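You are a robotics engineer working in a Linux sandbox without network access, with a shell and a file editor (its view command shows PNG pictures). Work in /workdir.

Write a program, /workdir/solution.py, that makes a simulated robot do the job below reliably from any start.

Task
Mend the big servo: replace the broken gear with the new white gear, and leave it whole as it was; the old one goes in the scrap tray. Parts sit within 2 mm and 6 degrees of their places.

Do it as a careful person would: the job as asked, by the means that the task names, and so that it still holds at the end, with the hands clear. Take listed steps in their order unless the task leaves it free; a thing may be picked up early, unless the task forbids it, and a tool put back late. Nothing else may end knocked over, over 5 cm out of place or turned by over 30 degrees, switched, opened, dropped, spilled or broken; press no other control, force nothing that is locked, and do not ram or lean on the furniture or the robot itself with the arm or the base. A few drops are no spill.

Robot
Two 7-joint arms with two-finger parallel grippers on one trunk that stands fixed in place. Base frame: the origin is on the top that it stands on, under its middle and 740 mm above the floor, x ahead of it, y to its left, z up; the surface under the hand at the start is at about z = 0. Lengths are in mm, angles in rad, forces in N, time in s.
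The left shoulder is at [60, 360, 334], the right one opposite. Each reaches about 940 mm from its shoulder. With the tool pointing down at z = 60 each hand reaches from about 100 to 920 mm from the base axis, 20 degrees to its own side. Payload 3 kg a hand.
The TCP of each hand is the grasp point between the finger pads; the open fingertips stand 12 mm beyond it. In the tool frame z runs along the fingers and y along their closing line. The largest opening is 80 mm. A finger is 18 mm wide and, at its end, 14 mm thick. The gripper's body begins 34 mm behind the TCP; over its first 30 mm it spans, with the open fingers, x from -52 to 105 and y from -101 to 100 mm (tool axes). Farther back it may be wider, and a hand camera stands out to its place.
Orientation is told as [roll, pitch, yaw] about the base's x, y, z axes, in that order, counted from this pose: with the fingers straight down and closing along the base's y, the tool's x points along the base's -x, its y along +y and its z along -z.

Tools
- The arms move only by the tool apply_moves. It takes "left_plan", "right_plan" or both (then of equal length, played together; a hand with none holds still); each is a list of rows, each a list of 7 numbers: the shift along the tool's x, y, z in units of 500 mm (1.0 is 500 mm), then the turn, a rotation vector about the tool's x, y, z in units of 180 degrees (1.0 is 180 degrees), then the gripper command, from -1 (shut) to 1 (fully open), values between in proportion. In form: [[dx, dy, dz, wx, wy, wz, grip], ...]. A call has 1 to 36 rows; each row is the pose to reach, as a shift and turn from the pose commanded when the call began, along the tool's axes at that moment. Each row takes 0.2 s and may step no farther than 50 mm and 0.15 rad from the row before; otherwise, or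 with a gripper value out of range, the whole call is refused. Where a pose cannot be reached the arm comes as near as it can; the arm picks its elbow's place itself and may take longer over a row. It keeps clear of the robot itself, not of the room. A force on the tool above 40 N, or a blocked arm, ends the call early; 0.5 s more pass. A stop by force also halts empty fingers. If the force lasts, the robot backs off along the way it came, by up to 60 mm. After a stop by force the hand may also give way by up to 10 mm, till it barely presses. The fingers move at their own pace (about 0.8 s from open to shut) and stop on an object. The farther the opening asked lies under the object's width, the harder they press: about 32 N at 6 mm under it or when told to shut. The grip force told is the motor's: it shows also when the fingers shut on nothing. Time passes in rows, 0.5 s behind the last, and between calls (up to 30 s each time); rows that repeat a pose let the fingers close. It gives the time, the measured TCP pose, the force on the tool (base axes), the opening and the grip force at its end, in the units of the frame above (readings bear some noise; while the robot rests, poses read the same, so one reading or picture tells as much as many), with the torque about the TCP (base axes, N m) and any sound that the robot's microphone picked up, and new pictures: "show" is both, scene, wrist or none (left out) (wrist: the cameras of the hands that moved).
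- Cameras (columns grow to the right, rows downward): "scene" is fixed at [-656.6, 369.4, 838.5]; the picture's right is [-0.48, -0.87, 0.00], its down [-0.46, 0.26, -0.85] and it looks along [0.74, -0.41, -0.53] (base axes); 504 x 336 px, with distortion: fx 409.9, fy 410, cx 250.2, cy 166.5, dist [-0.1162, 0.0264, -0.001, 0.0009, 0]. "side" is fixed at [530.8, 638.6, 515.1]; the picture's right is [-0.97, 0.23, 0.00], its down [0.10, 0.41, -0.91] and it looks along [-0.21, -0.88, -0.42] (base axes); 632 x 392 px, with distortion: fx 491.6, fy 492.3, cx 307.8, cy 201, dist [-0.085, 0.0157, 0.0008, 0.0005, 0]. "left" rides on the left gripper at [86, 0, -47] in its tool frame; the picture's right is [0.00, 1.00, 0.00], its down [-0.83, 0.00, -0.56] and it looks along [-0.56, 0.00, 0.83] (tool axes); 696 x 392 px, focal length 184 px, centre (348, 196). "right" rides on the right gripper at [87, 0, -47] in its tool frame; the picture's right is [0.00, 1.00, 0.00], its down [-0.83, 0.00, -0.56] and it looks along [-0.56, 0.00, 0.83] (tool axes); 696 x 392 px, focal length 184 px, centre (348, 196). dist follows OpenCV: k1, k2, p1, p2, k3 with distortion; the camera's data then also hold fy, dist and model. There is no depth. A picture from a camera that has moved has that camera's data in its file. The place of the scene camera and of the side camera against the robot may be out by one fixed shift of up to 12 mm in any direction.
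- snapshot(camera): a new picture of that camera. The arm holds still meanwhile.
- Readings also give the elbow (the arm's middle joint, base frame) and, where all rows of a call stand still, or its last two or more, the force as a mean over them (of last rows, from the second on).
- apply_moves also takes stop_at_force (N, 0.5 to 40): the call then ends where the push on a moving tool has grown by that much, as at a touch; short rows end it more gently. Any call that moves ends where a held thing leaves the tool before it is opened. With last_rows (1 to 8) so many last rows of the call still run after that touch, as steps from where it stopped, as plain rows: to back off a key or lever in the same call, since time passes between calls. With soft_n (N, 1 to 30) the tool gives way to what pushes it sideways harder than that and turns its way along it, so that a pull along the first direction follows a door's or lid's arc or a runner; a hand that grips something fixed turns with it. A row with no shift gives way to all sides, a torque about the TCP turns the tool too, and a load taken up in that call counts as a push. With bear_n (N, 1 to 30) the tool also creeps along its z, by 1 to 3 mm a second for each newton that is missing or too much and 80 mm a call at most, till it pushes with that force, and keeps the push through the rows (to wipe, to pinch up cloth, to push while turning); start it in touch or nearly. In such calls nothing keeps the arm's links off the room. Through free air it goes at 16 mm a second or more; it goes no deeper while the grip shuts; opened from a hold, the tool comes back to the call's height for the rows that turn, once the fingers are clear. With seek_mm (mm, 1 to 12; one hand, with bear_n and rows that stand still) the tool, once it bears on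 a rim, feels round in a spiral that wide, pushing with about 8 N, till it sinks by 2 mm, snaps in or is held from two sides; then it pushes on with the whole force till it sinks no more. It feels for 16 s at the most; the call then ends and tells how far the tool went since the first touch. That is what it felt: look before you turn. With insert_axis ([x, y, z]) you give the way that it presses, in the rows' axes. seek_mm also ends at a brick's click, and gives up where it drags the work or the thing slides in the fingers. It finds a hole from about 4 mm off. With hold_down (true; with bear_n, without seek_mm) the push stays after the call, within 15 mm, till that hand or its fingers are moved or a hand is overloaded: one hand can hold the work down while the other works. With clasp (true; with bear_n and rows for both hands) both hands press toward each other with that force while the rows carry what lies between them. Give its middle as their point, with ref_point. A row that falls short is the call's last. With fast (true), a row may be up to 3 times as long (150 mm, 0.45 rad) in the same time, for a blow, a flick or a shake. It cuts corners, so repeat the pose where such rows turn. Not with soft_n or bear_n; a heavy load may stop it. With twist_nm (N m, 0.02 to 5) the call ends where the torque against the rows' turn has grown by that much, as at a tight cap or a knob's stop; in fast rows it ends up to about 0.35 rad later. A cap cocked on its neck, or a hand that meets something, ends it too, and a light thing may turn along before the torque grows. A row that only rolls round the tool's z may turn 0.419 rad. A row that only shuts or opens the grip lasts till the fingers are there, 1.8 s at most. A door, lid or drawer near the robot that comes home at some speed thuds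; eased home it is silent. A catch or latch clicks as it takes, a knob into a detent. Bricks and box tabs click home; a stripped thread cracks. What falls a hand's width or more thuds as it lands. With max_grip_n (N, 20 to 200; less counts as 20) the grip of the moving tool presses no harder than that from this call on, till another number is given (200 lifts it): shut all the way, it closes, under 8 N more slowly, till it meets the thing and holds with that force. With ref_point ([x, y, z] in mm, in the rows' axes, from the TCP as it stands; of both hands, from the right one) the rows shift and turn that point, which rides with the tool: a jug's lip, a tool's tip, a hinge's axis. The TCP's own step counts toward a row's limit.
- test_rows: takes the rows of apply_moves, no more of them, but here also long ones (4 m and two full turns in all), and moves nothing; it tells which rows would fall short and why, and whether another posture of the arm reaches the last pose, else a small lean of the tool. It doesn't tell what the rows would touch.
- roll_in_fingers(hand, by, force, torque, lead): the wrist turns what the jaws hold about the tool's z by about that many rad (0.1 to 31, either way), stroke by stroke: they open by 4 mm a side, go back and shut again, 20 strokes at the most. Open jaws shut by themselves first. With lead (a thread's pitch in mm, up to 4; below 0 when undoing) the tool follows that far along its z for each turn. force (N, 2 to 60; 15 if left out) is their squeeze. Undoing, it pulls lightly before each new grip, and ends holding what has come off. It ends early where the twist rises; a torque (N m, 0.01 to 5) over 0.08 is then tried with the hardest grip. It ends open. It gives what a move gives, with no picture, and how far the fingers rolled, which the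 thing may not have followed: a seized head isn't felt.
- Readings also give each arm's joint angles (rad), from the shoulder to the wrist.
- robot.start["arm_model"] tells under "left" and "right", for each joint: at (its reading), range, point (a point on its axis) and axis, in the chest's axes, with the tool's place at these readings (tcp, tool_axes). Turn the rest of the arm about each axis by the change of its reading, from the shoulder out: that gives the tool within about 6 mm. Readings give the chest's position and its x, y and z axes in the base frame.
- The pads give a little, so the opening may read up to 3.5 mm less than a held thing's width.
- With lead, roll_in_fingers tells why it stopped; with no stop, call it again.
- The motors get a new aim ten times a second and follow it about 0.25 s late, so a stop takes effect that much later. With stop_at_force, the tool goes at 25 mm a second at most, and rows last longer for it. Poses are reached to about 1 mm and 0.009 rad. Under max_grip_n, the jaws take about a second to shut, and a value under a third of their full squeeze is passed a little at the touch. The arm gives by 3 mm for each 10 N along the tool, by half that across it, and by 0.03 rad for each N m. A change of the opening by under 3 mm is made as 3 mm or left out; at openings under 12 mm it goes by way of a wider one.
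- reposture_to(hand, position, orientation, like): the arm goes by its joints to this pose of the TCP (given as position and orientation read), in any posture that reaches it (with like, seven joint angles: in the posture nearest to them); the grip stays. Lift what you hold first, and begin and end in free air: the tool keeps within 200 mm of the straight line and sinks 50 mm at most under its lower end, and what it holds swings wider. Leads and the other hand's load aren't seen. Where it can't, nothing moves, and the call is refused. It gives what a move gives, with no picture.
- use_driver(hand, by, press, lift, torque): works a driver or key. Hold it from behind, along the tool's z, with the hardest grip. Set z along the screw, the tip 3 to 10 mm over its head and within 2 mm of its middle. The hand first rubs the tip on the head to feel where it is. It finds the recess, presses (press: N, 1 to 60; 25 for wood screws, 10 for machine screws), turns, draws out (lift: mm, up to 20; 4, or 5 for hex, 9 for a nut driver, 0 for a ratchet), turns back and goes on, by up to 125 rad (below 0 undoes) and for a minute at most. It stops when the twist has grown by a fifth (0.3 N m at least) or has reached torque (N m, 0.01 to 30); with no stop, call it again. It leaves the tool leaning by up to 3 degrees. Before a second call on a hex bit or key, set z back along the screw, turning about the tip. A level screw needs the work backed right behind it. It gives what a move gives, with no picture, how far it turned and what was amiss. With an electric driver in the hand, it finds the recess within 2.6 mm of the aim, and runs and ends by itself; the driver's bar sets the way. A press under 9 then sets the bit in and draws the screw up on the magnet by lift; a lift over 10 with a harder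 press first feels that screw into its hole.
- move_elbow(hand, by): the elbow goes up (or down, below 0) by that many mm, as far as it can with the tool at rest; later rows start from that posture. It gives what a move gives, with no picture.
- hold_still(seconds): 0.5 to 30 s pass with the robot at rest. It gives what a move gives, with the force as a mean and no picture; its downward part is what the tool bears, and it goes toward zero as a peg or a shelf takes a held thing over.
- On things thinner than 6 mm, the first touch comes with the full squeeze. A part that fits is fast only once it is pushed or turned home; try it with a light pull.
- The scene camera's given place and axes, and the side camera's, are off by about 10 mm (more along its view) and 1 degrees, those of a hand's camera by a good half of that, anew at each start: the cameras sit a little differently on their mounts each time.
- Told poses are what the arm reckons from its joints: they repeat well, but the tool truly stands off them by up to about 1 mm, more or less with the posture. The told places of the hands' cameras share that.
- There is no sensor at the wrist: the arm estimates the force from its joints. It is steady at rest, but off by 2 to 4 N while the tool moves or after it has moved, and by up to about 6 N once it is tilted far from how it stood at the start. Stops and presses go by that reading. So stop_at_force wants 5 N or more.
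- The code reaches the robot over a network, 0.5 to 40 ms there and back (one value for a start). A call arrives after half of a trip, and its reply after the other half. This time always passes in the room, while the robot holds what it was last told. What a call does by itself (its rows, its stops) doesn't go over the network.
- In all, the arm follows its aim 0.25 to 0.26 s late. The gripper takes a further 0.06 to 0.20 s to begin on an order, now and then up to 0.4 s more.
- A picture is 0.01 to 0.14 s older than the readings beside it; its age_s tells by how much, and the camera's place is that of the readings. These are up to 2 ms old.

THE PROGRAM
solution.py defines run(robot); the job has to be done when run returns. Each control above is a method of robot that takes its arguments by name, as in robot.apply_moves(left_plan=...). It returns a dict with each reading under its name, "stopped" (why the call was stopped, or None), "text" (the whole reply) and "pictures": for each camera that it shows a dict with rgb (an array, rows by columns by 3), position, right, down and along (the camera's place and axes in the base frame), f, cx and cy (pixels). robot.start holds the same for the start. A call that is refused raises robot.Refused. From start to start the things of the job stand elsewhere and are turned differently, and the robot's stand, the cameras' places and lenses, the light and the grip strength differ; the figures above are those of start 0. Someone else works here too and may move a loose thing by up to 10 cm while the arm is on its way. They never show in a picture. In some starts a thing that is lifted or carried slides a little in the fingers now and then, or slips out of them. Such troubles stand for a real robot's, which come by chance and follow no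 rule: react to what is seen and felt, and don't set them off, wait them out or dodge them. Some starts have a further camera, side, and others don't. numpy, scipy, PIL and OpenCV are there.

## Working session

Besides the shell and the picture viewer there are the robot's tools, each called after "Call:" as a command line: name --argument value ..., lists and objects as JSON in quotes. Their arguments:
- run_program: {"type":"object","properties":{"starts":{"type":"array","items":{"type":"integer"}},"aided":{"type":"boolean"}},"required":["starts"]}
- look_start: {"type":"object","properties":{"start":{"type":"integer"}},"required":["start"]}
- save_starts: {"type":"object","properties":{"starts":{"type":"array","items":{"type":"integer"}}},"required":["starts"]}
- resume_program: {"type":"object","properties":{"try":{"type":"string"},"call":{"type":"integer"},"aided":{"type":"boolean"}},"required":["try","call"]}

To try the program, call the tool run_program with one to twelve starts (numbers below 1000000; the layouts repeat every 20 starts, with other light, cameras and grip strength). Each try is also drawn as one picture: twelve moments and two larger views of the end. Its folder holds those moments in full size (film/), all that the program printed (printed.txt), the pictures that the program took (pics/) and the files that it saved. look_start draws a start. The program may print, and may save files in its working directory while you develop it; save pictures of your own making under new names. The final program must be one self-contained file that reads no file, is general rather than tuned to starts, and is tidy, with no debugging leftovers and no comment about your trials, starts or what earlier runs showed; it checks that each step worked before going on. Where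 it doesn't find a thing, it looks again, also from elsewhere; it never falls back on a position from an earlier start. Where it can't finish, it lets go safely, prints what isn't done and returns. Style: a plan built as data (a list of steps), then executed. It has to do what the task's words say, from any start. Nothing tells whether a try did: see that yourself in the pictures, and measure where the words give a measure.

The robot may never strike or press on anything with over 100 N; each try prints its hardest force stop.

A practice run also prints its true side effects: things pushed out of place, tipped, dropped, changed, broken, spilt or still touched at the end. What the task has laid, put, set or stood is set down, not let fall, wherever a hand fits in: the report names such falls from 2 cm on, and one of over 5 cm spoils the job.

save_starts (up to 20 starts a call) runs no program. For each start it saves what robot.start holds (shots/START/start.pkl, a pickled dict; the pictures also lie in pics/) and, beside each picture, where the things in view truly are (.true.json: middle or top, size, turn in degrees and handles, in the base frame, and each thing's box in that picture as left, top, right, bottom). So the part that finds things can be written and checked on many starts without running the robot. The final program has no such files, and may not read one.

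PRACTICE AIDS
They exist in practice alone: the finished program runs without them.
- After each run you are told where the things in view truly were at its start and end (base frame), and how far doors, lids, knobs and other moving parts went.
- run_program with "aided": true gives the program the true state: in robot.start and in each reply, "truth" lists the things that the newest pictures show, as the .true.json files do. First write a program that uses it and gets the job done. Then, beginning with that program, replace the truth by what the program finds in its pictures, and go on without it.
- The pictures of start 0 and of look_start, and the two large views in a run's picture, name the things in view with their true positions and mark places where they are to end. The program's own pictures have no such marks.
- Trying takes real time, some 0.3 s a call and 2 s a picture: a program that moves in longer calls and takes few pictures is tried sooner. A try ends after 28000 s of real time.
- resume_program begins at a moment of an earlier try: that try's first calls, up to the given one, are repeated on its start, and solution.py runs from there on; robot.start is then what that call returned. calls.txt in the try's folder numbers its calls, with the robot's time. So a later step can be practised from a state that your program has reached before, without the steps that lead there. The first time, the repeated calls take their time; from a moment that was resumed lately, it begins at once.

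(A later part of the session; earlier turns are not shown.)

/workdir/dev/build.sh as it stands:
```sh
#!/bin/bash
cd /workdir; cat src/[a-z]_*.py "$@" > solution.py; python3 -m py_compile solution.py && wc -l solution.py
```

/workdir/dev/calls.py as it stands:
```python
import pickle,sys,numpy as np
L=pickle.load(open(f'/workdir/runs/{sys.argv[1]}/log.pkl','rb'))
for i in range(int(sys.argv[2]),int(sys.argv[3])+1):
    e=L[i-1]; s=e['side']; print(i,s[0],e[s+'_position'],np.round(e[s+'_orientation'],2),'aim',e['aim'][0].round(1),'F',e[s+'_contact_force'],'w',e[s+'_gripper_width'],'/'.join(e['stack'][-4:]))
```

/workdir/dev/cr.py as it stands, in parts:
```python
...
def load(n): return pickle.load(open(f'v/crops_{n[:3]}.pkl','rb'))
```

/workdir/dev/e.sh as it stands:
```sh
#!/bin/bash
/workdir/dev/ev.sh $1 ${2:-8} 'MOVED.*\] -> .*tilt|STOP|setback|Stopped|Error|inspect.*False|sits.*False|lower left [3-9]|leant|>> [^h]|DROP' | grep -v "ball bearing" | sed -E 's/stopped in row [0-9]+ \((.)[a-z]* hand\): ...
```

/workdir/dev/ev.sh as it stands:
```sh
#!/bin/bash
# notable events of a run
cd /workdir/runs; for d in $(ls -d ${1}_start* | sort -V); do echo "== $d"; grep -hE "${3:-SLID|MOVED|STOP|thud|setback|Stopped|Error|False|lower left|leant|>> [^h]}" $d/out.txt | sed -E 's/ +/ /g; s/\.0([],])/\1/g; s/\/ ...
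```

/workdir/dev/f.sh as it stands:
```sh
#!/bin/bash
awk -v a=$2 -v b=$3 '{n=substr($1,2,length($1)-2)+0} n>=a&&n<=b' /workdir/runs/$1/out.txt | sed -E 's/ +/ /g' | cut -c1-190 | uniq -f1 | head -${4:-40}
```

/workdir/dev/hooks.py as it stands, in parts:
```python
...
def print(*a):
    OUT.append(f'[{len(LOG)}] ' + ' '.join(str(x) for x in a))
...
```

```bash
cd /workdir && ls runs/053_start383 runs/053_start383/film; python3 dev/calls.py 053_start383 440 456 | cut -c1-260
```

```text
runs/053_start383:
calls.txt
film
film.png
log.pkl
out.txt
pics
printed.txt
solution.py

runs/053_start383/film:
00_0s.png
01_38s.png
02_63s.png
03_97s.png
04_122s.png
05_172s.png
06_215s.png
07_300s.png
08_389s.png
09_554s.png
10_649s.png
11_750s.png
440 r [359.5, -152.4, 19.9] [ 0.    0.7  -1.19] aim [ 359.1 -151.8   20. ] F [2.2, -3.7, 4.0] w 56.0 lower/rise/move/play
441 r [359.8, -152.4, 19.5] [ 0.    0.69 -1.19] aim [ 359.1 -151.8   18.3] F [2.4, -4.3, 6.0] w 56.0 lower/rise/move/play
442 r [359.7, -152.2, 18.8] [ 0.    0.69 -1.19] aim [ 359.1 -151.8   17.3] F [1.5, -3.9, 8.6] w 56.0 lower/rise/move/play
443 r [359.3, -151.3, 20.0] [ 0.    0.7  -1.19] aim [ 359.1 -151.8   16.3] F [2.3, -2.3, 3.4] w 56.0 lower/rise/move/play
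444 r [359.7, -151.7, 19.8] [ 0.    0.7  -1.18] aim [ 359.1 -151.8   18.8] F [1.4, -2.0, 2.8] w 24.4 fetch/take/set_jaws/play
445 r [359.2, -151.6, 21.5] [ 0.    0.21 -1.2 ] aim [ 359.1 -151.8   18.8] F [0.8, -0.7, -0.2] w 24.4 fetch/take/move/play
446 r [358.5, -151.8, 52.3] [ 0.    0.21 -1.2 ] aim [ 359.1 -151.8   21.8] F [1.7, -0.8, 0.1] w 24.4 take/rise/move/play
447 r [423.7, -198.4, 52.2] [-0.   -0.1   0.39] aim [ 359.1 -151.8   52.8] F [0.3, -1.0, -0.6] w 24.4 set_down/go/travel/play
448 r [451.9, -226.3, 52.3] [ 0.   -0.24  1.14] aim [ 424.1 -198.4   52.8] F [1.3, -0.3, -0.2] w 24.4 set_down/go/travel/play
449 r [451.9, -226.1, 52.3] [ 0.   -0.24  1.14] aim [ 452.  -226.2   52.8] F [0.6, -0.9, -0.5] w 24.4 set_down/go/travel/raise_elbow
450 r [452.1, -226.1, 52.3] [ 0.   -0.24  1.14] aim [ 452.  -226.2   52.8] F [0.6, -0.9, -0.4] w 24.4 set_down/go/travel/raise_elbow
451 r [450.6, -221.6, 52.5] [ 0.   -0.22  1.15] aim [ 452.  -226.2   52.8] F [1.1, 0.5, -0.2] w 24.4 set_down/go/travel/raise_elbow
452 r [449.4, -221.1, 52.1] [ 0.   -0.22  1.16] aim [ 452.  -226.2   52.8] F [1.9, 1.0, -0.7] w 24.4 set_down/go/travel/play
453 r [448.1, -219.2, 55.4] [ 0.   -0.22  1.16] aim [ 449.4 -221.1   52.1] F [1.0, -1.9, -0.8] w 24.4 recover/rise/move/play
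454 r [448.1, -219.6, 55.2] [ 0.   -0.22  1.16] aim [ 448.1 -219.2   55.4] F [0.9, 0.3, 0.1] w 24.4 recover/raise_elbow
455 r [448.0, -219.3, 55.2] [ 0.   -0.22  1.16] aim [ 448.1 -219.2   55.4] F [0.5, -0.1, -1.3] w 24.4 recover/raise_elbow
456 r [447.9, -219.5, 55.3] [ 0.   -0.22  1.16] aim [ 448.1 -219.2   55.4] F [1.0, -0.1, 0.4] w 24.4 recover/raise_elbow
```

```bash
cd /workdir; python3 dev/calls.py 053_start366 600 608 | cut -c1-260
```

```text
600 r [388.0, -326.4, 24.6] [0.   0.   3.04] aim [ 387.8 -326.4   26.5] F [-0.4, 0.7, -0.7] w 56.7 lower/rise/move/play
601 r [388.3, -326.4, 22.2] [0.   0.   3.04] aim [ 387.8 -326.4   24.4] F [-1.7, 0.7, -0.1] w 56.7 lower/rise/move/play
602 r [388.1, -326.5, 20.3] [0.   0.   3.04] aim [ 387.8 -326.4   22.3] F [1.4, 0.2, -0.1] w 56.7 lower/rise/move/play
603 r [388.1, -326.7, 18.5] [0.   0.   3.04] aim [ 387.8 -326.4   20.2] F [0.5, -0.8, 0.7] w 56.7 lower/rise/move/play
604 r [388.0, -326.6, 16.3] [0.   0.   3.04] aim [ 387.8 -326.4   18.1] F [-0.3, -1.2, -1.0] w 56.7 lower/rise/move/play
605 r [388.1, -326.7, 16.3] [0.   0.   3.03] aim [ 387.8 -326.4   16.4] F [-0.4, -1.4, -0.4] w 24.1 fetch/take/set_jaws/play
606 r [388.5, -324.2, 19.1] [0.01 0.   3.04] aim [ 387.8 -326.4   16.4] F [0.7, -0.5, -2.0] w 9.2 fetch/take/move/play
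607 r [388.4, -324.2, 19.0] [0.01 0.   3.04] aim [ 388.5 -324.2   19.1] F [0.5, -0.6, -1.6] w 23.1 recover/set_jaws/play
608 r [388.5, -324.6, 59.0] [0.01 0.   3.04] aim [ 388.5 -324.2   19.1] F [1.3, -1.6, -2.7] w 23.1 recover/rise/move/play
```

```bash
cd /workdir && cat dev/state.py; cat dev/q8.py; python3 - <<'E'
import pickle, numpy as np
for run, idx in (('053_start383', (447,448,449,450,451,452,453)), ('053_start366', (604,605,606,607,926,927,928))):
    L = pickle.load(open(f'runs/{run}/log.pkl','rb'))
    print(run, 'servo', L[idx[0]]['homes']['cover'].round(1))
    for i in idx:
        e = L[i-1]
        print(i, e['call'], e.get('time'), e.get('right_position'), e.get('right_orientation'), e.get('right_joint angles'), e.get('right_elbow'), e.get('stopped'))
E
```

```text
import pickle,time,glob,sys
exec(open('/workdir/dev/lg.py').read()); exec(open('/workdir/src/e_job.py').read())
def state(run,i):
    L=pickle.load(open(f'/workdir/runs/{run}/log.pkl','rb'))
    class Rb:
        start=pickle.load(open(f"/workdir/shots/{int(run.split('start')[1])%20}/start.pkl",'rb')); Refused=KeyError
        def test_rows(s,**k): return {'text':'every row is in reach'}
    j=Job(Rb()); V=[]
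    for v in pics(run):
        V.append(v)
        if len(V)==4: break
    e=L[i-1]
    for v in V: v.hand=j.hand
    j.hand.mount=e['mount'] if e['side']=='right' else L[45]['mount']
    j.place_leaflet(V); j.servo=e['homes']['cover']*[1,1,0,1,1,1]; j.fixed['servo']=placed(CASE,j.servo); j.working_yaw=j.hand.across(j.servo)
    j.mat,j.bare=find_mat(V),bare_reach(V); j.fixed['mat']=placed(MAT,j.mat); j.find_tray(V); j.fixed['clutter']=j.clutter(V)
    for k,p in j.parts.items(): p.home,p.pose=e['homes'][k],e['poses'][k]; p.seated=p.pose is not None and p.pose[2]>40
    for h in j.hands.values(): h.reply=e; h.aim=h.position,h.axes
    j.V=V; return j
exec(open('dev/lg.py').read())
run=sys.argv[1]; L=pickle.load(open(f'runs/{run}/log.pkl','rb'))
S=pickle.load(open('shots/0/start.pkl','rb')); arm=Arm(S['arm_model']['right'],S['chest position'])
for a,b in zip(sys.argv[2::2],sys.argv[3::2]):
  for i in range(int(a),int(b)+1):
    e=L[i-1]
    if e['call']=='snapshot' or e['side']!='right': continue
    q=np.array(e['right_joint angles']); P,A,_=arm.skeleton(q)
    print(i,e['call'][:4],np.round(e['right_position']),np.round(e['right_orientation'],1),q.round(2),'ext %.0f'%(min((P[3]+s*57*A[3])[1] for s in (1,-1))-55),arm.at_ease(q),'/'.join(s for s in e['stack'] if s not in('go','travel','play','move'))[-32:])
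053_start383 servo [253.3  32.4  48.    0.    0.    1.6]
447 apply_moves 687.9 [423.7, -198.4, 52.2] [-0.002, -0.098, 0.394] [0.44, 0.251, -0.019, 2.759, 0.005, 0.033, 0.023] [204.1, -293.9, 619.9] None
448 apply_moves 689.9 [451.9, -226.3, 52.3] [0.0, -0.241, 1.14] [-0.431, 0.37, 0.578, 2.728, -0.333, -0.026, -0.702] [241.0, -394.0, 604.0] None
449 reposture_to 691.2 [451.9, -226.1, 52.3] [0.0, -0.241, 1.138] [-0.511, 0.401, 0.585, 2.691, -0.7, 0.003, -0.414] [244.9, -411.9, 598.0] None
450 reposture_to 691.9 [452.1, -226.1, 52.3] [0.0, -0.241, 1.138] [-0.511, 0.401, 0.585, 2.691, -0.7, 0.003, -0.414] [244.9, -411.9, 598.0] None
451 reposture_to 693.1 [450.6, -221.6, 52.5] [0.003, -0.225, 1.152] [-0.621, 0.447, 0.67, 2.649, -0.949, 0.077, -0.22] [248.0, -431.8, 590.9] stopped (right hand): the arm was blocked (forearm on something outside); the commanded pose is now the measured one
452 apply_moves 693.8 [449.4, -221.1, 52.1] [0.005, -0.225, 1.155] [-0.623, 0.447, 0.672, 2.651, -0.949, 0.079, -0.222] [248.0, -431.8, 590.9] stopped in row 1 (right hand): the arm was blocked (forearm on something outside); the commanded pose is now the measured one
453 apply_moves 694.7 [448.1, -219.2, 55.4] [0.005, -0.225, 1.155] [-0.641, 0.438, 0.698, 2.66, -0.934, 0.084, -0.23] [244.9, -432.2, 593.0] stopped in row 2 (right hand): the arm was blocked; the commanded pose is now the measured one
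053_start366 servo [253.2  32.5  48.    0.    0.    1.6]
604 apply_moves 942.3 [388.0, -326.6, 16.3] [0.005, 0.0, 3.039] [0.061, 0.311, -0.051, 2.861, -0.367, -0.03, -2.658] [235.1, -353.0, 610.1] None
605 apply_moves 944.2 [388.1, -326.7, 16.3] [0.005, 0.0, 3.033] [0.063, 0.311, -0.051, 2.861, -0.365, -0.03, -2.655] [235.1, -353.0, 610.1] None
606 apply_moves 947.1 [388.5, -324.2, 19.1] [0.009, 0.005, 3.04] [-0.433, 0.347, 0.283, 2.758, -1.178, 0.112, -2.032] [235.1, -414.9, 604.1] stopped in row 1 (right hand): the arm was blocked (forearm on something outside); the commanded pose is now the measured one
607 apply_moves 948.4 [388.4, -324.2, 19.0] [0.009, 0.005, 3.04] [-0.433, 0.347, 0.283, 2.758, -1.178, 0.113, -2.032] [235.1, -414.9, 604.1] None
926 apply_moves 1468.6 [389.5, -327.6, 15.5] [0.002, 0.0, -3.037] [0.077, 0.314, -0.03, 2.864, -0.206, -0.037, -2.991] [236.0, -349.0, 609.0] None
927 apply_moves 1470.2 [389.4, -327.3, 16.0] [0.002, 0.0, -3.037] [0.075, 0.311, -0.028, 2.866, -0.208, -0.037, -2.991] [234.8, -349.1, 610.1] None
928 apply_moves 1473.2 [390.4, -324.2, 17.7] [0.007, 0.004, -3.026] [-0.424, 0.354, 0.274, 2.752, -1.175, 0.108, -2.251] [236.9, -416.1, 603.1] stopped in row 1 (right hand): the arm was blocked (forearm on something outside); the commanded pose is now the measured one
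```

View /workdir/runs/053_start383/film.png

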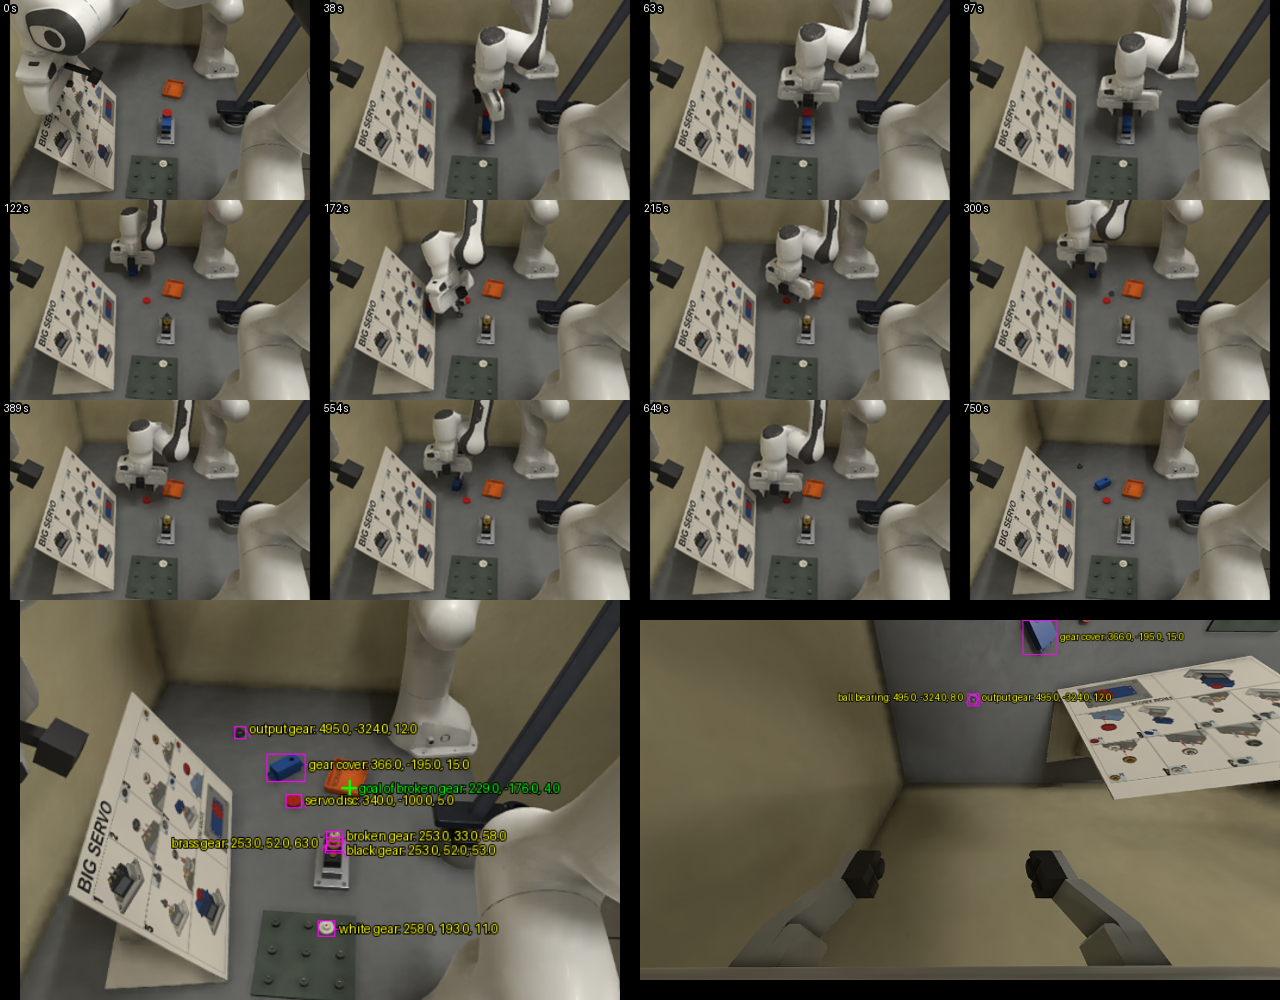

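```bash
cd /workdir && cp -r src old/src_053_toppled && rm -r src && cp -r old/src_049 src && dev/build.sh && cmp solution.py old/solution_050.py && echo same
dev/build.sh dev/hooks.py
```

```text
1363 solution.py
same
1463 solution.py
```

Call:
run_program --starts '[500,501,502,503,504,505,506,507,508,509,510,511]' --aided true

```text
start 500: the program ran to its end; ended at 613 s after 624 calls; force stops 0; side effects: none; picture: runs/054_start500/film.png
truly, at the start (base frame, mm): white gear middle [265.0, 83.0, 11.0], turned -77.0 degrees; gear cover middle [253.0, -50.0, 63.0], turned -90.0 degrees; servo disc middle [253.0, -67.0, 84.0], turned -90.0 degrees; scrap tray top [108.0, -111.0, 4.0], turned 113.0 degrees; servo leaflet middle [563.0, -43.0, 133.0], turned -73.0 degrees; number six rib middle [487.0, 383.0, 18.0], turned -180.0 degrees; number three rib middle [454.0, 376.0, 18.0], turned -180.0 degrees
truly, at the end (base frame, mm): white gear middle [253.0, -67.0, 58.0], turned -25.0 degrees; gear cover middle [253.0, -50.0, 63.0], turned -90.0 degrees; servo disc middle [253.0, -67.0, 84.0], turned -90.0 degrees; scrap tray top [108.0, -111.0, 4.0], turned 113.0 degrees; number six rib middle [487.0, 383.0, 18.0], turned -180.0 degrees; number three rib middle [454.0, 376.0, 18.0], turned -180.0 degrees
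calls 488 cpu 16 setbacks 1 | [488] The servo is mended.

start 501: the program ran to its end; ended at 545 s after 561 calls; force stops 0; side effects: none; picture: runs/054_start501/film.png
truly, at the start (base frame, mm): white gear middle [263.0, 184.0, 11.0], turned -80.0 degrees; gear cover middle [253.0, 50.0, 63.0], turned -90.0 degrees; servo disc middle [253.0, 33.0, 84.0], turned -90.0 degrees; scrap tray top [257.0, -77.0, 4.0], turned 177.0 degrees; servo leaflet middle [539.0, 26.0, 133.0], turned -98.0 degrees; number six rib middle [487.0, 483.0, 18.0], turned -180.0 degrees; number three rib middle [454.0, 476.0, 18.0], turned -180.0 degrees; number eight rib middle [421.0, 487.0, 18.0], turned -180.0 degrees; number one rib middle [388.0, 472.0, 18.0], turned -180.0 degrees; number five rib middle [355.0, 481.0, 18.0], turned -180.0 degrees; number nine rib middle [322.0, 490.0, 18.0], turned -180.0 degrees
truly, at the end (base frame, mm): white gear middle [253.0, 33.0, 58.0], turned -20.0 degrees; gear cover middle [253.0, 50.0, 63.0], turned -90.0 degrees; servo disc middle [253.0, 33.0, 84.0], turned -90.0 degrees; broken gear middle [257.0, -76.0, 9.0], turned -93.0 degrees; scrap tray top [257.0, -77.0, 4.0], turned 177.0 degrees
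calls 441 cpu 14 setbacks 0 | [441] The servo is mended.

start 502: the program ran to its end; ended at 584 s after 596 calls; force stops 0; side effects: none; picture: runs/054_start502/film.png
truly, at the start (base frame, mm): white gear middle [196.0, 133.0, 16.0], turned -105.0 degrees; gear cover middle [203.0, 0.0, 63.0], turned -90.0 degrees; servo disc middle [203.0, -17.0, 84.0], turned -90.0 degrees; scrap tray top [296.0, 29.0, 4.0], turned -60.0 degrees; servo leaflet middle [520.0, -20.0, 133.0], turned -75.0 degrees; number six rib middle [437.0, 433.0, 18.0], turned -180.0 degrees; number three rib middle [404.0, 426.0, 18.0], turned 180.0 degrees; scrap tray middle [296.0, 29.0, 10.0], turned -60.0 degrees
truly, at the end (base frame, mm): white gear middle [203.0, -17.0, 58.0], turned -105.0 degrees; gear cover middle [203.0, 0.0, 63.0], turned -90.0 degrees; servo disc middle [203.0, -17.0, 84.0], turned -90.0 degrees; broken gear middle [296.0, 29.0, 9.0], turned 30.0 degrees; scrap tray top [296.0, 29.0, 4.0], turned -61.0 degrees
calls 473 cpu 14 setbacks 0 | [473] The servo is mended.

start 503: the program ran to its end; ended at 569 s after 595 calls; force stops 0; side effects: none; picture: runs/054_start503/film.png
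truly, at the start (base frame, mm): white gear middle [258.0, 193.0, 11.0], turned -97.0 degrees; gear cover middle [253.0, 50.0, 63.0], turned -90.0 degrees; servo disc middle [253.0, 33.0, 84.0], turned -90.0 degrees; scrap tray top [229.0, -176.0, 4.0], turned -102.0 degrees; servo leaflet middle [535.0, 104.0, 133.0], turned -81.0 degrees; number six rib middle [487.0, 483.0, 18.0], turned -180.0 degrees; number three rib middle [454.0, 476.0, 18.0], turned 180.0 degrees; number eight rib middle [421.0, 487.0, 18.0], turned -180.0 degrees; number one rib middle [388.0, 471.0, 18.0], turned 180.0 degrees; number five rib middle [355.0, 480.0, 18.0], turned -180.0 degrees; number nine rib middle [322.0, 489.0, 18.0], turned -180.0 degrees
truly, at the end (base frame, mm): white gear middle [253.0, 33.0, 58.0], turned -44.0 degrees; gear cover middle [253.0, 50.0, 63.0], turned -90.0 degrees; servo disc middle [253.0, 33.0, 84.0], turned -90.0 degrees; broken gear middle [228.0, -176.0, 9.0], turned -13.0 degrees; scrap tray top [229.0, -176.0, 4.0], turned -102.0 degrees
calls 481 cpu 14 setbacks 0 | [481] The servo is mended.

start 504: the program ran to its end; ended at 631 s after 626 calls; force stops 0; side effects: none; picture: runs/054_start504/film.png
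truly, at the start (base frame, mm): white gear middle [265.0, 225.0, 11.0], turned -60.0 degrees; gear cover middle [253.0, 50.0, 63.0], turned -90.0 degrees; servo disc middle [253.0, 33.0, 84.0], turned -90.0 degrees; scrap tray top [313.0, -121.0, 4.0], turned -91.0 degrees; servo leaflet middle [544.0, 106.0, 133.0], turned -105.0 degrees; number six rib middle [487.0, 483.0, 18.0], turned -180.0 degrees; number three rib middle [454.0, 476.0, 18.0], turned 180.0 degrees; number eight rib middle [421.0, 487.0, 18.0], turned -180.0 degrees; number one rib middle [388.0, 471.0, 18.0], turned 180.0 degrees; scrap tray middle [313.0, -121.0, 10.0], turned -91.0 degrees
truly, at the end (base frame, mm): white gear middle [253.0, 33.0, 58.0], turned -1.0 degrees; gear cover middle [253.0, 50.0, 63.0], turned -90.0 degrees; servo disc middle [253.0, 33.0, 84.0], turned -90.0 degrees; broken gear middle [314.0, -121.0, 9.0], turned -180.0 degrees; scrap tray top [313.0, -121.0, 4.0], turned -91.0 degrees; servo leaflet middle [544.0, 106.0, 133.0], turned -105.0 degrees
calls 505 cpu 15 setbacks 0 | [505] The servo is mended.

start 505: the program ran to its end; ended at 669 s after 711 calls; force stops 0; side effects: none; picture: runs/054_start505/film.png
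truly, at the start (base frame, mm): white gear middle [228.0, 162.0, 11.0], turned -97.0 degrees; gear cover middle [253.0, 0.0, 63.0], turned -90.0 degrees; servo disc middle [253.0, -17.0, 84.0], turned -90.0 degrees; scrap tray top [173.0, -208.0, 4.0], turned -80.0 degrees; servo leaflet middle [531.0, -56.0, 133.0], turned -104.0 degrees; number six rib middle [487.0, 433.0, 18.0], turned -180.0 degrees; number three rib middle [454.0, 426.0, 18.0], turned -180.0 degrees
truly, at the end (base frame, mm): white gear middle [253.0, -17.0, 58.0], turned -97.0 degrees; gear cover middle [253.0, 0.0, 63.0], turned -90.0 degrees; servo disc middle [253.0, -17.0, 84.0], turned -90.0 degrees; broken gear middle [159.0, -188.0, 9.0], turned -176.0 degrees; scrap tray top [173.0, -208.0, 4.0], turned -80.0 degrees; number six rib middle [487.0, 433.0, 18.0], turned -180.0 degrees
calls 563 cpu 17 setbacks 1 | [563] The servo is mended.

start 506: the program ran to its end; ended at 648 s after 668 calls; force stops 0; side effects: none; picture: runs/054_start506/film.png
truly, at the start (base frame, mm): white gear middle [257.0, 199.0, 11.0], turned -99.0 degrees; gear cover middle [253.0, 50.0, 63.0], turned -90.0 degrees; servo disc middle [253.0, 33.0, 84.0], turned -90.0 degrees; scrap tray top [273.0, -93.0, 4.0], turned -106.0 degrees; servo leaflet middle [518.0, -78.0, 133.0], turned -71.0 degrees; number three rib middle [454.0, 476.0, 18.0], turned 180.0 degrees; number six rib middle [487.0, 483.0, 18.0], turned -180.0 degrees; number one rib middle [388.0, 471.0, 18.0], turned 180.0 degrees; number eight rib middle [421.0, 487.0, 18.0], turned -180.0 degrees; number five rib middle [355.0, 480.0, 18.0], turned -180.0 degrees; number nine rib middle [322.0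, 489.0, 18.0], turned -180.0 degrees; number two rib middle [289.0, 474.0, 18.0], turned -180.0 degrees; number seven rib middle [256.0, 485.0, 18.0], turned -180.0 degrees; number four rib middle [223.0, 478.0, 18.0], turned -180.0 degrees
truly, at the end (base frame, mm): white gear middle [253.0, 33.0, 58.0], turned -31.0 degrees; gear cover middle [253.0, 50.0, 63.0], turned -90.0 degrees; servo disc middle [253.0, 33.0, 84.0], turned -90.0 degrees; broken gear middle [273.0, -93.0, 9.0], turned 134.0 degrees; scrap tray top [273.0, -93.0, 4.0], turned -106.0 degrees
calls 536 cpu 15 setbacks 1 | [536] The servo is mended.

start 507: the program ran to its end; ended at 620 s after 629 calls; force stops 0; side effects: none; picture: runs/054_start507/film.png
truly, at the start (base frame, mm): white gear middle [232.0, 224.0, 15.0], turned -97.0 degrees; gear cover middle [253.0, 50.0, 63.0], turned -90.0 degrees; servo disc middle [253.0, 33.0, 84.0], turned -90.0 degrees; scrap tray top [289.0, -88.0, 4.0], turned 107.0 degrees; servo leaflet middle [527.0, -9.0, 133.0], turned -87.0 degrees; scrap tray middle [289.0, -88.0, 10.0], turned 107.0 degrees; number six rib middle [487.0, 483.0, 18.0], turned -180.0 degrees; number three rib middle [454.0, 476.0, 18.0], turned -180.0 degrees; number eight rib middle [421.0, 487.0, 18.0], turned -180.0 degrees; number one rib middle [388.0, 472.0, 18.0], turned -180.0 degrees; number five rib middle [355.0, 481.0, 18.0], turned -180.0 degrees; number nine rib middle [322.0, 490.0, 18.0], turned -180.0 degrees; number two rib middle [289.0, 474.0, 18.0], turned -180.0 degrees
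truly, at the end (base frame, mm): white gear middle [253.0, 33.0, 58.0], turned -97.0 degrees; gear cover middle [253.0, 50.0, 63.0], turned -90.0 degrees; servo disc middle [253.0, 33.0, 84.0], turned -89.0 degrees; broken gear middle [282.0, -91.0, 9.0], turned 1.0 degrees; scrap tray top [289.0, -88.0, 4.0], turned 107.0 degrees
calls 498 cpu 15 setbacks 0 | [498] The servo is mended.

start 508: the program ran to its end; ended at 600 s after 622 calls; force stops 0; side effects: none; picture: runs/054_start508/film.png
truly, at the start (base frame, mm): white gear middle [217.0, 238.0, 15.0], turned -92.0 degrees; gear cover middle [253.0, 50.0, 63.0], turned -90.0 degrees; servo disc middle [253.0, 33.0, 84.0], turned -90.0 degrees; scrap tray top [268.0, -113.0, 4.0], turned -163.0 degrees; servo leaflet middle [556.0, -49.0, 133.0], turned -87.0 degrees; number three rib middle [454.0, 476.0, 18.0], turned 180.0 degrees; number six rib middle [487.0, 483.0, 18.0], turned -180.0 degrees; number eight rib middle [421.0, 487.0, 18.0], turned -180.0 degrees; number one rib middle [388.0, 471.0, 18.0], turned 180.0 degrees; number five rib middle [355.0, 480.0, 18.0], turned -180.0 degrees; number nine rib middle [322.0, 489.0, 18.0], turned -180.0 degrees; number two rib middle [289.0, 474.0, 18.0], turned -180.0 degrees; number seven rib middle [256.0, 485.0, 18.0], turned -180.0 degrees; number four rib middle [223.0, 478.0, 18.0], turned -180.0 degrees; scrap tray middle [268.0, -113.0, 10.0], turned -163.0 degrees
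truly, at the end (base frame, mm): white gear middle [253.0, 33.0, 58.0], turned -92.0 degrees; gear cover middle [253.0, 50.0, 63.0], turned -90.0 degrees; servo disc middle [253.0, 33.0, 84.0], turned -90.0 degrees; broken gear middle [268.0, -113.0, 9.0], turned -72.0 degrees; scrap tray top [268.0, -113.0, 4.0], turned -163.0 degrees
calls 503 cpu 14 setbacks 0 | [503] The servo is mended.

start 509: the program ran to its end; ended at 645 s after 619 calls; force stops 0; side effects: none; picture: runs/054_start509/film.png
truly, at the start (base frame, mm): white gear middle [255.0, 143.0, 15.0], turned -65.0 degrees; gear cover middle [203.0, 0.0, 63.0], turned -90.0 degrees; servo disc middle [203.0, -17.0, 84.0], turned -90.0 degrees; scrap tray top [148.0, -212.0, 4.0], turned -78.0 degrees; servo leaflet middle [460.0, -32.0, 133.0], turned -96.0 degrees; scrap tray middle [148.0, -212.0, 10.0], turned -78.0 degrees
truly, at the end (base frame, mm): white gear middle [203.0, -17.0, 58.0], turned -64.0 degrees; gear cover middle [203.0, 0.0, 63.0], turned -90.0 degrees; servo disc middle [203.0, -17.0, 84.0], turned -90.0 degrees; broken gear middle [148.0, -213.0, 9.0], turned -137.0 degrees; scrap tray top [148.0, -212.0, 4.0], turned -78.0 degrees
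calls 488 cpu 18 setbacks 0 | [488] The servo is mended.

start 510: the program ran to its end; ended at 544 s after 558 calls; force stops 0; side effects: none; picture: runs/054_start510/film.png
truly, at the start (base frame, mm): white gear middle [183.0, 217.0, 11.0], turned -105.0 degrees; gear cover middle [203.0, 50.0, 63.0], turned -90.0 degrees; servo disc middle [203.0, 33.0, 84.0], turned -90.0 degrees; scrap tray top [310.0, -43.0, 4.0], turned -68.0 degrees; servo leaflet middle [507.0, -69.0, 133.0], turned -96.0 degrees; number six rib middle [437.0, 483.0, 18.0], turned -180.0 degrees; number three rib middle [404.0, 476.0, 18.0], turned 180.0 degrees; number eight rib middle [371.0, 487.0, 18.0], turned -180.0 degrees; number one rib middle [338.0, 471.0, 18.0], turned 180.0 degrees; number five rib middle [305.0, 480.0, 18.0], turned -180.0 degrees; number nine rib middle [272.0, 489.0, 18.0], turned -180.0 degrees; number two rib middle [239.0, 474.0, 18.0], turned -180.0 degrees; number seven rib middle [206.0, 485.0, 18.0], turned -180.0 degrees; scrap tray middle [310.0, -43.0, 10.0], turned -68.0 degrees
truly, at the end (base frame, mm): white gear middle [203.0, 33.0, 58.0], turned -106.0 degrees; gear cover middle [203.0, 50.0, 63.0], turned -90.0 degrees; servo disc middle [203.0, 33.0, 84.0], turned -90.0 degrees; broken gear middle [319.0, -40.0, 9.0], turned -157.0 degrees; scrap tray top [310.0, -43.0, 4.0], turned -68.0 degrees
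calls 444 cpu 13 setbacks 0 | [444] The servo is mended.

start 511: the program ran to its end; ended at 680 s after 838 calls; force stops 5, the hardest at 40 N; side effects: none; picture: runs/054_start511/film.png
truly, at the start (base frame, mm): white gear middle [254.0, 210.0, 11.0], turned -113.0 degrees; gear cover middle [253.0, 50.0, 63.0], turned -90.0 degrees; servo disc middle [253.0, 33.0, 84.0], turned -90.0 degrees; scrap tray top [317.0, -134.0, 4.0], turned -78.0 degrees; servo leaflet middle [519.0, -68.0, 133.0], turned -101.0 degrees; scrap tray middle [317.0, -134.0, 10.0], turned -78.0 degrees; number six rib middle [487.0, 483.0, 18.0], turned -180.0 degrees; number three rib middle [454.0, 476.0, 18.0], turned 180.0 degrees; number eight rib middle [421.0, 487.0, 18.0], turned -180.0 degrees
truly, at the end (base frame, mm): white gear middle [254.0, 210.0, 11.0], turned -113.0 degrees; brass gear middle [253.0, 52.0, 63.0], turned -90.0 degrees; gear cover middle [136.0, 50.0, 16.0], turned -61.0 degrees; servo disc middle [140.0, 140.0, 5.0], turned -61.0 degrees; scrap tray top [317.0, -134.0, 4.0], turned -78.0 degrees
calls 475 cpu 87 setbacks 6 |  setbacks. Not done: take the cover off; take the output gear off; take the brass gear off; put the broken gear in the tray; put the white gear on; put the brass gear back; put the output gear back; put the cover back; put the disc back; see that the broken gear is still in the tray; clear the hands
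```

```bash
cd /workdir; dev/e.sh 054 30 | cut -c1-200; echo; dev/f.sh 054_start511 60 260 60
```

```text
== 054_start500
[43] inspect white gear False guess (68.5 265.1 8.0 | 0 0 89.9) true (265 83 6 | 0 -77)
[432] STOP  left the tool [379.1, -139.9, 49.2] put_on/fetch/take
[432] setback: the disc slipped from the fingers
== 054_start502
[226] lower left 3.1 [101.1 159.6 15.9] [-0.3 -0.5 0.4]
== 054_start504
[38] MOVED white gear [265, 225, 11] -> [259, 195, 11] tilt 0 tcp [213.7, 274.9, 66.4] find_new/locate/search/inspect/look_down/look_from
[39] inspect white gear False guess (265.1 224.9 8.0 | 0 0 90.1) true (259 195 6 | 0 -60)
[387] lower left 7.4 [253.9 50.4 81.6] [-1.4 0.1 1.1]
== 054_start505
[216] MOVED broken gear [182, -207, 9] -> [159, -188, 9] tilt 0 tcp [231.3, -225.6, 54.1] scrap/in_tray/locate/inspect/look_down/look_from
[219] inspect broken gear False guess (181.5 -207.3 4.7 | 0 0 9.7) true (159 -188 4 | 0 -176)
[464] sits disc False true (253 -17 79 | 0 -105)
[464] setback: the disc does not sit in its place
[469] sits disc False true (253 -17 79 | 0 -105)
== 054_start506
[89] STOP 6 (right hand): the force on the tool changed by as much as was asked [140.2, 120.1, 35.9] take_off/set_down
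[89] setback: something is in the way of the cover
[416] lower left 4.1 [252.5 49.2 78.4] [-2.6 -2.5 2. ]
[432] MOVED output gear [253, 33, 74] -> [253, 32, 75] tilt 7 tcp [253.3, 50.5, 95] put_on/feel_on/lower
[436] MOVED output gear [253, 32, 75] -> [253, 33, 74] tilt 0 tcp [253.1, 50.6, 115.1] put_on/feel_on
[462] lower left 4.0 [252.7 48.8 78.1] [-3.1 1.1 0.9]
== 054_start511
[90] STOP  left the tool [182, -11.3, 73] take_off/set_down
[90] setback: the cover slipped from the fingers
[99] inspect cover False guess (191.4 -25.4 0.0 | 0 0 123.6) true (142 -19 0 | 180 -44)
[107] inspect cover False guess (131.1 -20.4 0.0 | 0 0 123.6) true (142 -19 0 | 180 -44)
[117] inspect cover False guess (147.7 -7.9 8.0 | 0 0 123.6) true (142 -19 0 | 180 -44)
[138] inspect cover False guess (270.9 87.6 24.0 | 0 0 123.6) true (142 -19 0 | 180 -44)
[145] inspect cover False guess (107.1 6.3 0.0 | 0 0 123.6) true (142 -19 0 | 180 -44)
[146] MOVED gear cover [130, -7, 15] -> [129, -3, 19] tilt 172 tcp [93.1, 72.3, 38.1] take_off/fetch/locate/search/look_down/look_from
[148] MOVED gear cover [129, -3, 19] -> [126, -7, 15] tilt 180 tcp [192.4, -22.8, 76.7] take_off/fetch/locate/search/inspect/look_down/look_from
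[151] inspect cover False guess (123.0 -5.9 0.0 | 0 0 123.6) true (138 -19 0 | 180 -45)
[152] MOVED gear cover [126, -7, 15] -> [109, -39, 16] tilt 90 tcp [144.3, -124, 29.8] take_off/fetch/locate/search/look_down/look_from
[154] MOVED gear cover [109, -39, 16] -> [109, -31, 16] tilt 90 tcp [120.8, 179.5, 62.8] take_off/fetch/locate/search/look_down/look_from
[168] inspect cover False guess (300.1 177.9 8.0 | 0 0 123.6) true (123 -41 0 | 90 -36)
[172] STOP e tool passed its limit at 40 N (the readings are from after the stop) [109.4, 86, 45.9] take_off/fetch/locate/search/look_down/look_from
[172] MOVED gear cover [109, -31, 16] -> [127, 31, 16] tilt 90 tcp [109.4, 86, 45.9] take_off/fetch/locate/search/look_down/look_from
[172] setback: the right hand was stopped on its way
[178] inspect cover False guess (191.4 -25.4 0.0 | 0 0 123.6) true (136 16 0 | 90 -58)
[194] inspect cover False guess (124.7 -7.3 8.0 | 0 0 123.6) true (136 16 0 | 90 -58)
[204] inspect cover False guess (163.6 21.8 0.0 | 0 0 123.6) true (136 16 0 | 90 -58)
[216] inspect cover False guess (271.0 87.7 24.0 | 0 0 123.6) true (136 16 0 | 90 -58)
[220] MOVED gear cover [127, 30, 16] -> [137, 46, 16] tilt 90 tcp [90.6, 70.6, 31.1] take_off/fetch/locate/search/look_down/look_from
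[238] inspect cover False guess (300.3 177.8 8.0 | 0 0 123.6) true (145 31 0 | 90 -62)
[242] STOP e tool passed its limit at 40 N (the readings are from after the stop) [110.1, 82.5, 47.1] take_off/fetch/locate/search/look_down/look_from
[242] setback: the right hand was stopped on its way
[248] inspect cover False guess (191.4 -25.4 0.0 | 0 0 123.6) true (144 32 0 | 90 -62)
[256] inspect cover False guess (116.4 45.7 0.0 | 0 0 123.6) true (144 32 0 | 90 -62)
[268] inspect cover False guess (131.2 5.8 8.0 | 0 0 123.6) true (144 32 0 | 90 -62)
[278] inspect cover False guess (170.3 35.2 0.0 | 0 0 123.6) true (144 32 0 | 90 -62)
[290] inspect cover False guess (270.6 87.3 24.0 | 0 0 123.6) true (144 32 0 | 90 -62)
[312] inspect cover False guess (300.0 178.3 8.0 | 0 0 123.6) true (145 33 0 | 90 -62)

[60] took disc right w 32.9 [ 0.2 0. 14.8]
[69] let go (139.8 140.0 0.9 | 0 0 118.6)
[70] test 7 (row 6: the arm would meet the other arm
[70] test 22 (row 21: the arm would meet the other arm
[75] inspect disc True (138.7 140.6 0.8 | 0 0 118.5) true (140 140 0 | 0 -61)
[75] take_off cover
[88] >> heard: pop
[89] took cover right w 31.5 [17. -0. 24.2]
[90] STOP stopped in row 6 (right hand): the held thing left the tool [182.0, -11.3, 73.0] take_off/set_down/go/travel/play
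[90] SLID gear cover [-0.2 0.2 9.5 0. ] -> [-31.5 54.6 52.1 50.7] tilt 152 tcp [182.0, -11.3, 73.0] w 0.0 take_off/set_down/go/travel/play
[90] setback: the cover slipped from the fingers
[99] inspect cover False guess (191.4 -25.4 0.0 | 0 0 123.6) true (142 -19 0 | 180 -44)
[107] inspect cover False guess (131.1 -20.4 0.0 | 0 0 123.6) true (142 -19 0 | 180 -44)
[117] inspect cover False guess (147.7 -7.9 8.0 | 0 0 123.6) true (142 -19 0 | 180 -44)
[138] inspect cover False guess (270.9 87.6 24.0 | 0 0 123.6) true (142 -19 0 | 180 -44)
[145] inspect cover False guess (107.1 6.3 0.0 | 0 0 123.6) true (142 -19 0 | 180 -44)
[146] MOVED gear cover [130.0, -7.0, 15.0] -> [129.0, -3.0, 19.0] tilt 172 tcp [93.1, 72.3, 38.1] take_off/fetch/locate/search/look_down/look_from/go/travel/play
[148] MOVED gear cover [129.0, -3.0, 19.0] -> [126.0, -7.0, 15.0] tilt 180 tcp [192.4, -22.8, 76.7] take_off/fetch/locate/search/inspect/look_down/look_from/go/travel/play
[151] inspect cover False guess (123.0 -5.9 0.0 | 0 0 123.6) true (138 -19 0 | 180 -45)
[152] MOVED gear cover [126.0, -7.0, 15.0] -> [109.0, -39.0, 16.0] tilt 90 tcp [144.3, -124.0, 29.8] take_off/fetch/locate/search/look_down/look_from/go/travel/play
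[154] MOVED gear cover [109.0, -39.0, 16.0] -> [109.0, -31.0, 16.0] tilt 90 tcp [120.8, 179.5, 62.8] take_off/fetch/locate/search/look_down/look_from/go/travel/play
[168] inspect cover False guess (300.1 177.9 8.0 | 0 0 123.6) true (123 -41 0 | 90 -36)
[172] STOP e tool passed its limit at 40 N (the readings are from after the stop) [109.4, 86.0, 45.9] take_off/fetch/locate/search/look_down/look_from/go/travel/play
[172] MOVED gear cover [109.0, -31.0, 16.0] -> [127.0, 31.0, 16.0] tilt 90 tcp [109.4, 86.0, 45.9] take_off/fetch/locate/search/look_down/look_from/go/travel/play
[172] setback: the right hand was stopped on its way
[178] inspect cover False guess (191.4 -25.4 0.0 | 0 0 123.6) true (136 16 0 | 90 -58)
[194] inspect cover False guess (124.7 -7.3 8.0 | 0 0 123.6) true (136 16 0 | 90 -58)
[204] inspect cover False guess (163.6 21.8 0.0 | 0 0 123.6) true (136 16 0 | 90 -58)
[216] inspect cover False guess (271.0 87.7 24.0 | 0 0 123.6) true (136 16 0 | 90 -58)
[220] MOVED gear cover [127.0, 30.0, 16.0] -> [137.0, 46.0, 16.0] tilt 90 tcp [90.6, 70.6, 31.1] take_off/fetch/locate/search/look_down/look_from/go/travel/play
[238] inspect cover False guess (300.3 177.8 8.0 | 0 0 123.6) true (145 31 0 | 90 -62)
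[242] STOP e tool passed its limit at 40 N (the readings are from after the stop) [110.1, 82.5, 47.1] take_off/fetch/locate/search/look_down/look_from/go/travel/play
[242] setback: the right hand was stopped on its way
[248] inspect cover False guess (191.4 -25.4 0.0 | 0 0 123.6) true (144 32 0 | 90 -62)
[256] inspect cover False guess (116.4 45.7 0.0 | 0 0 123.6) true (144 32 0 | 90 -62)
```

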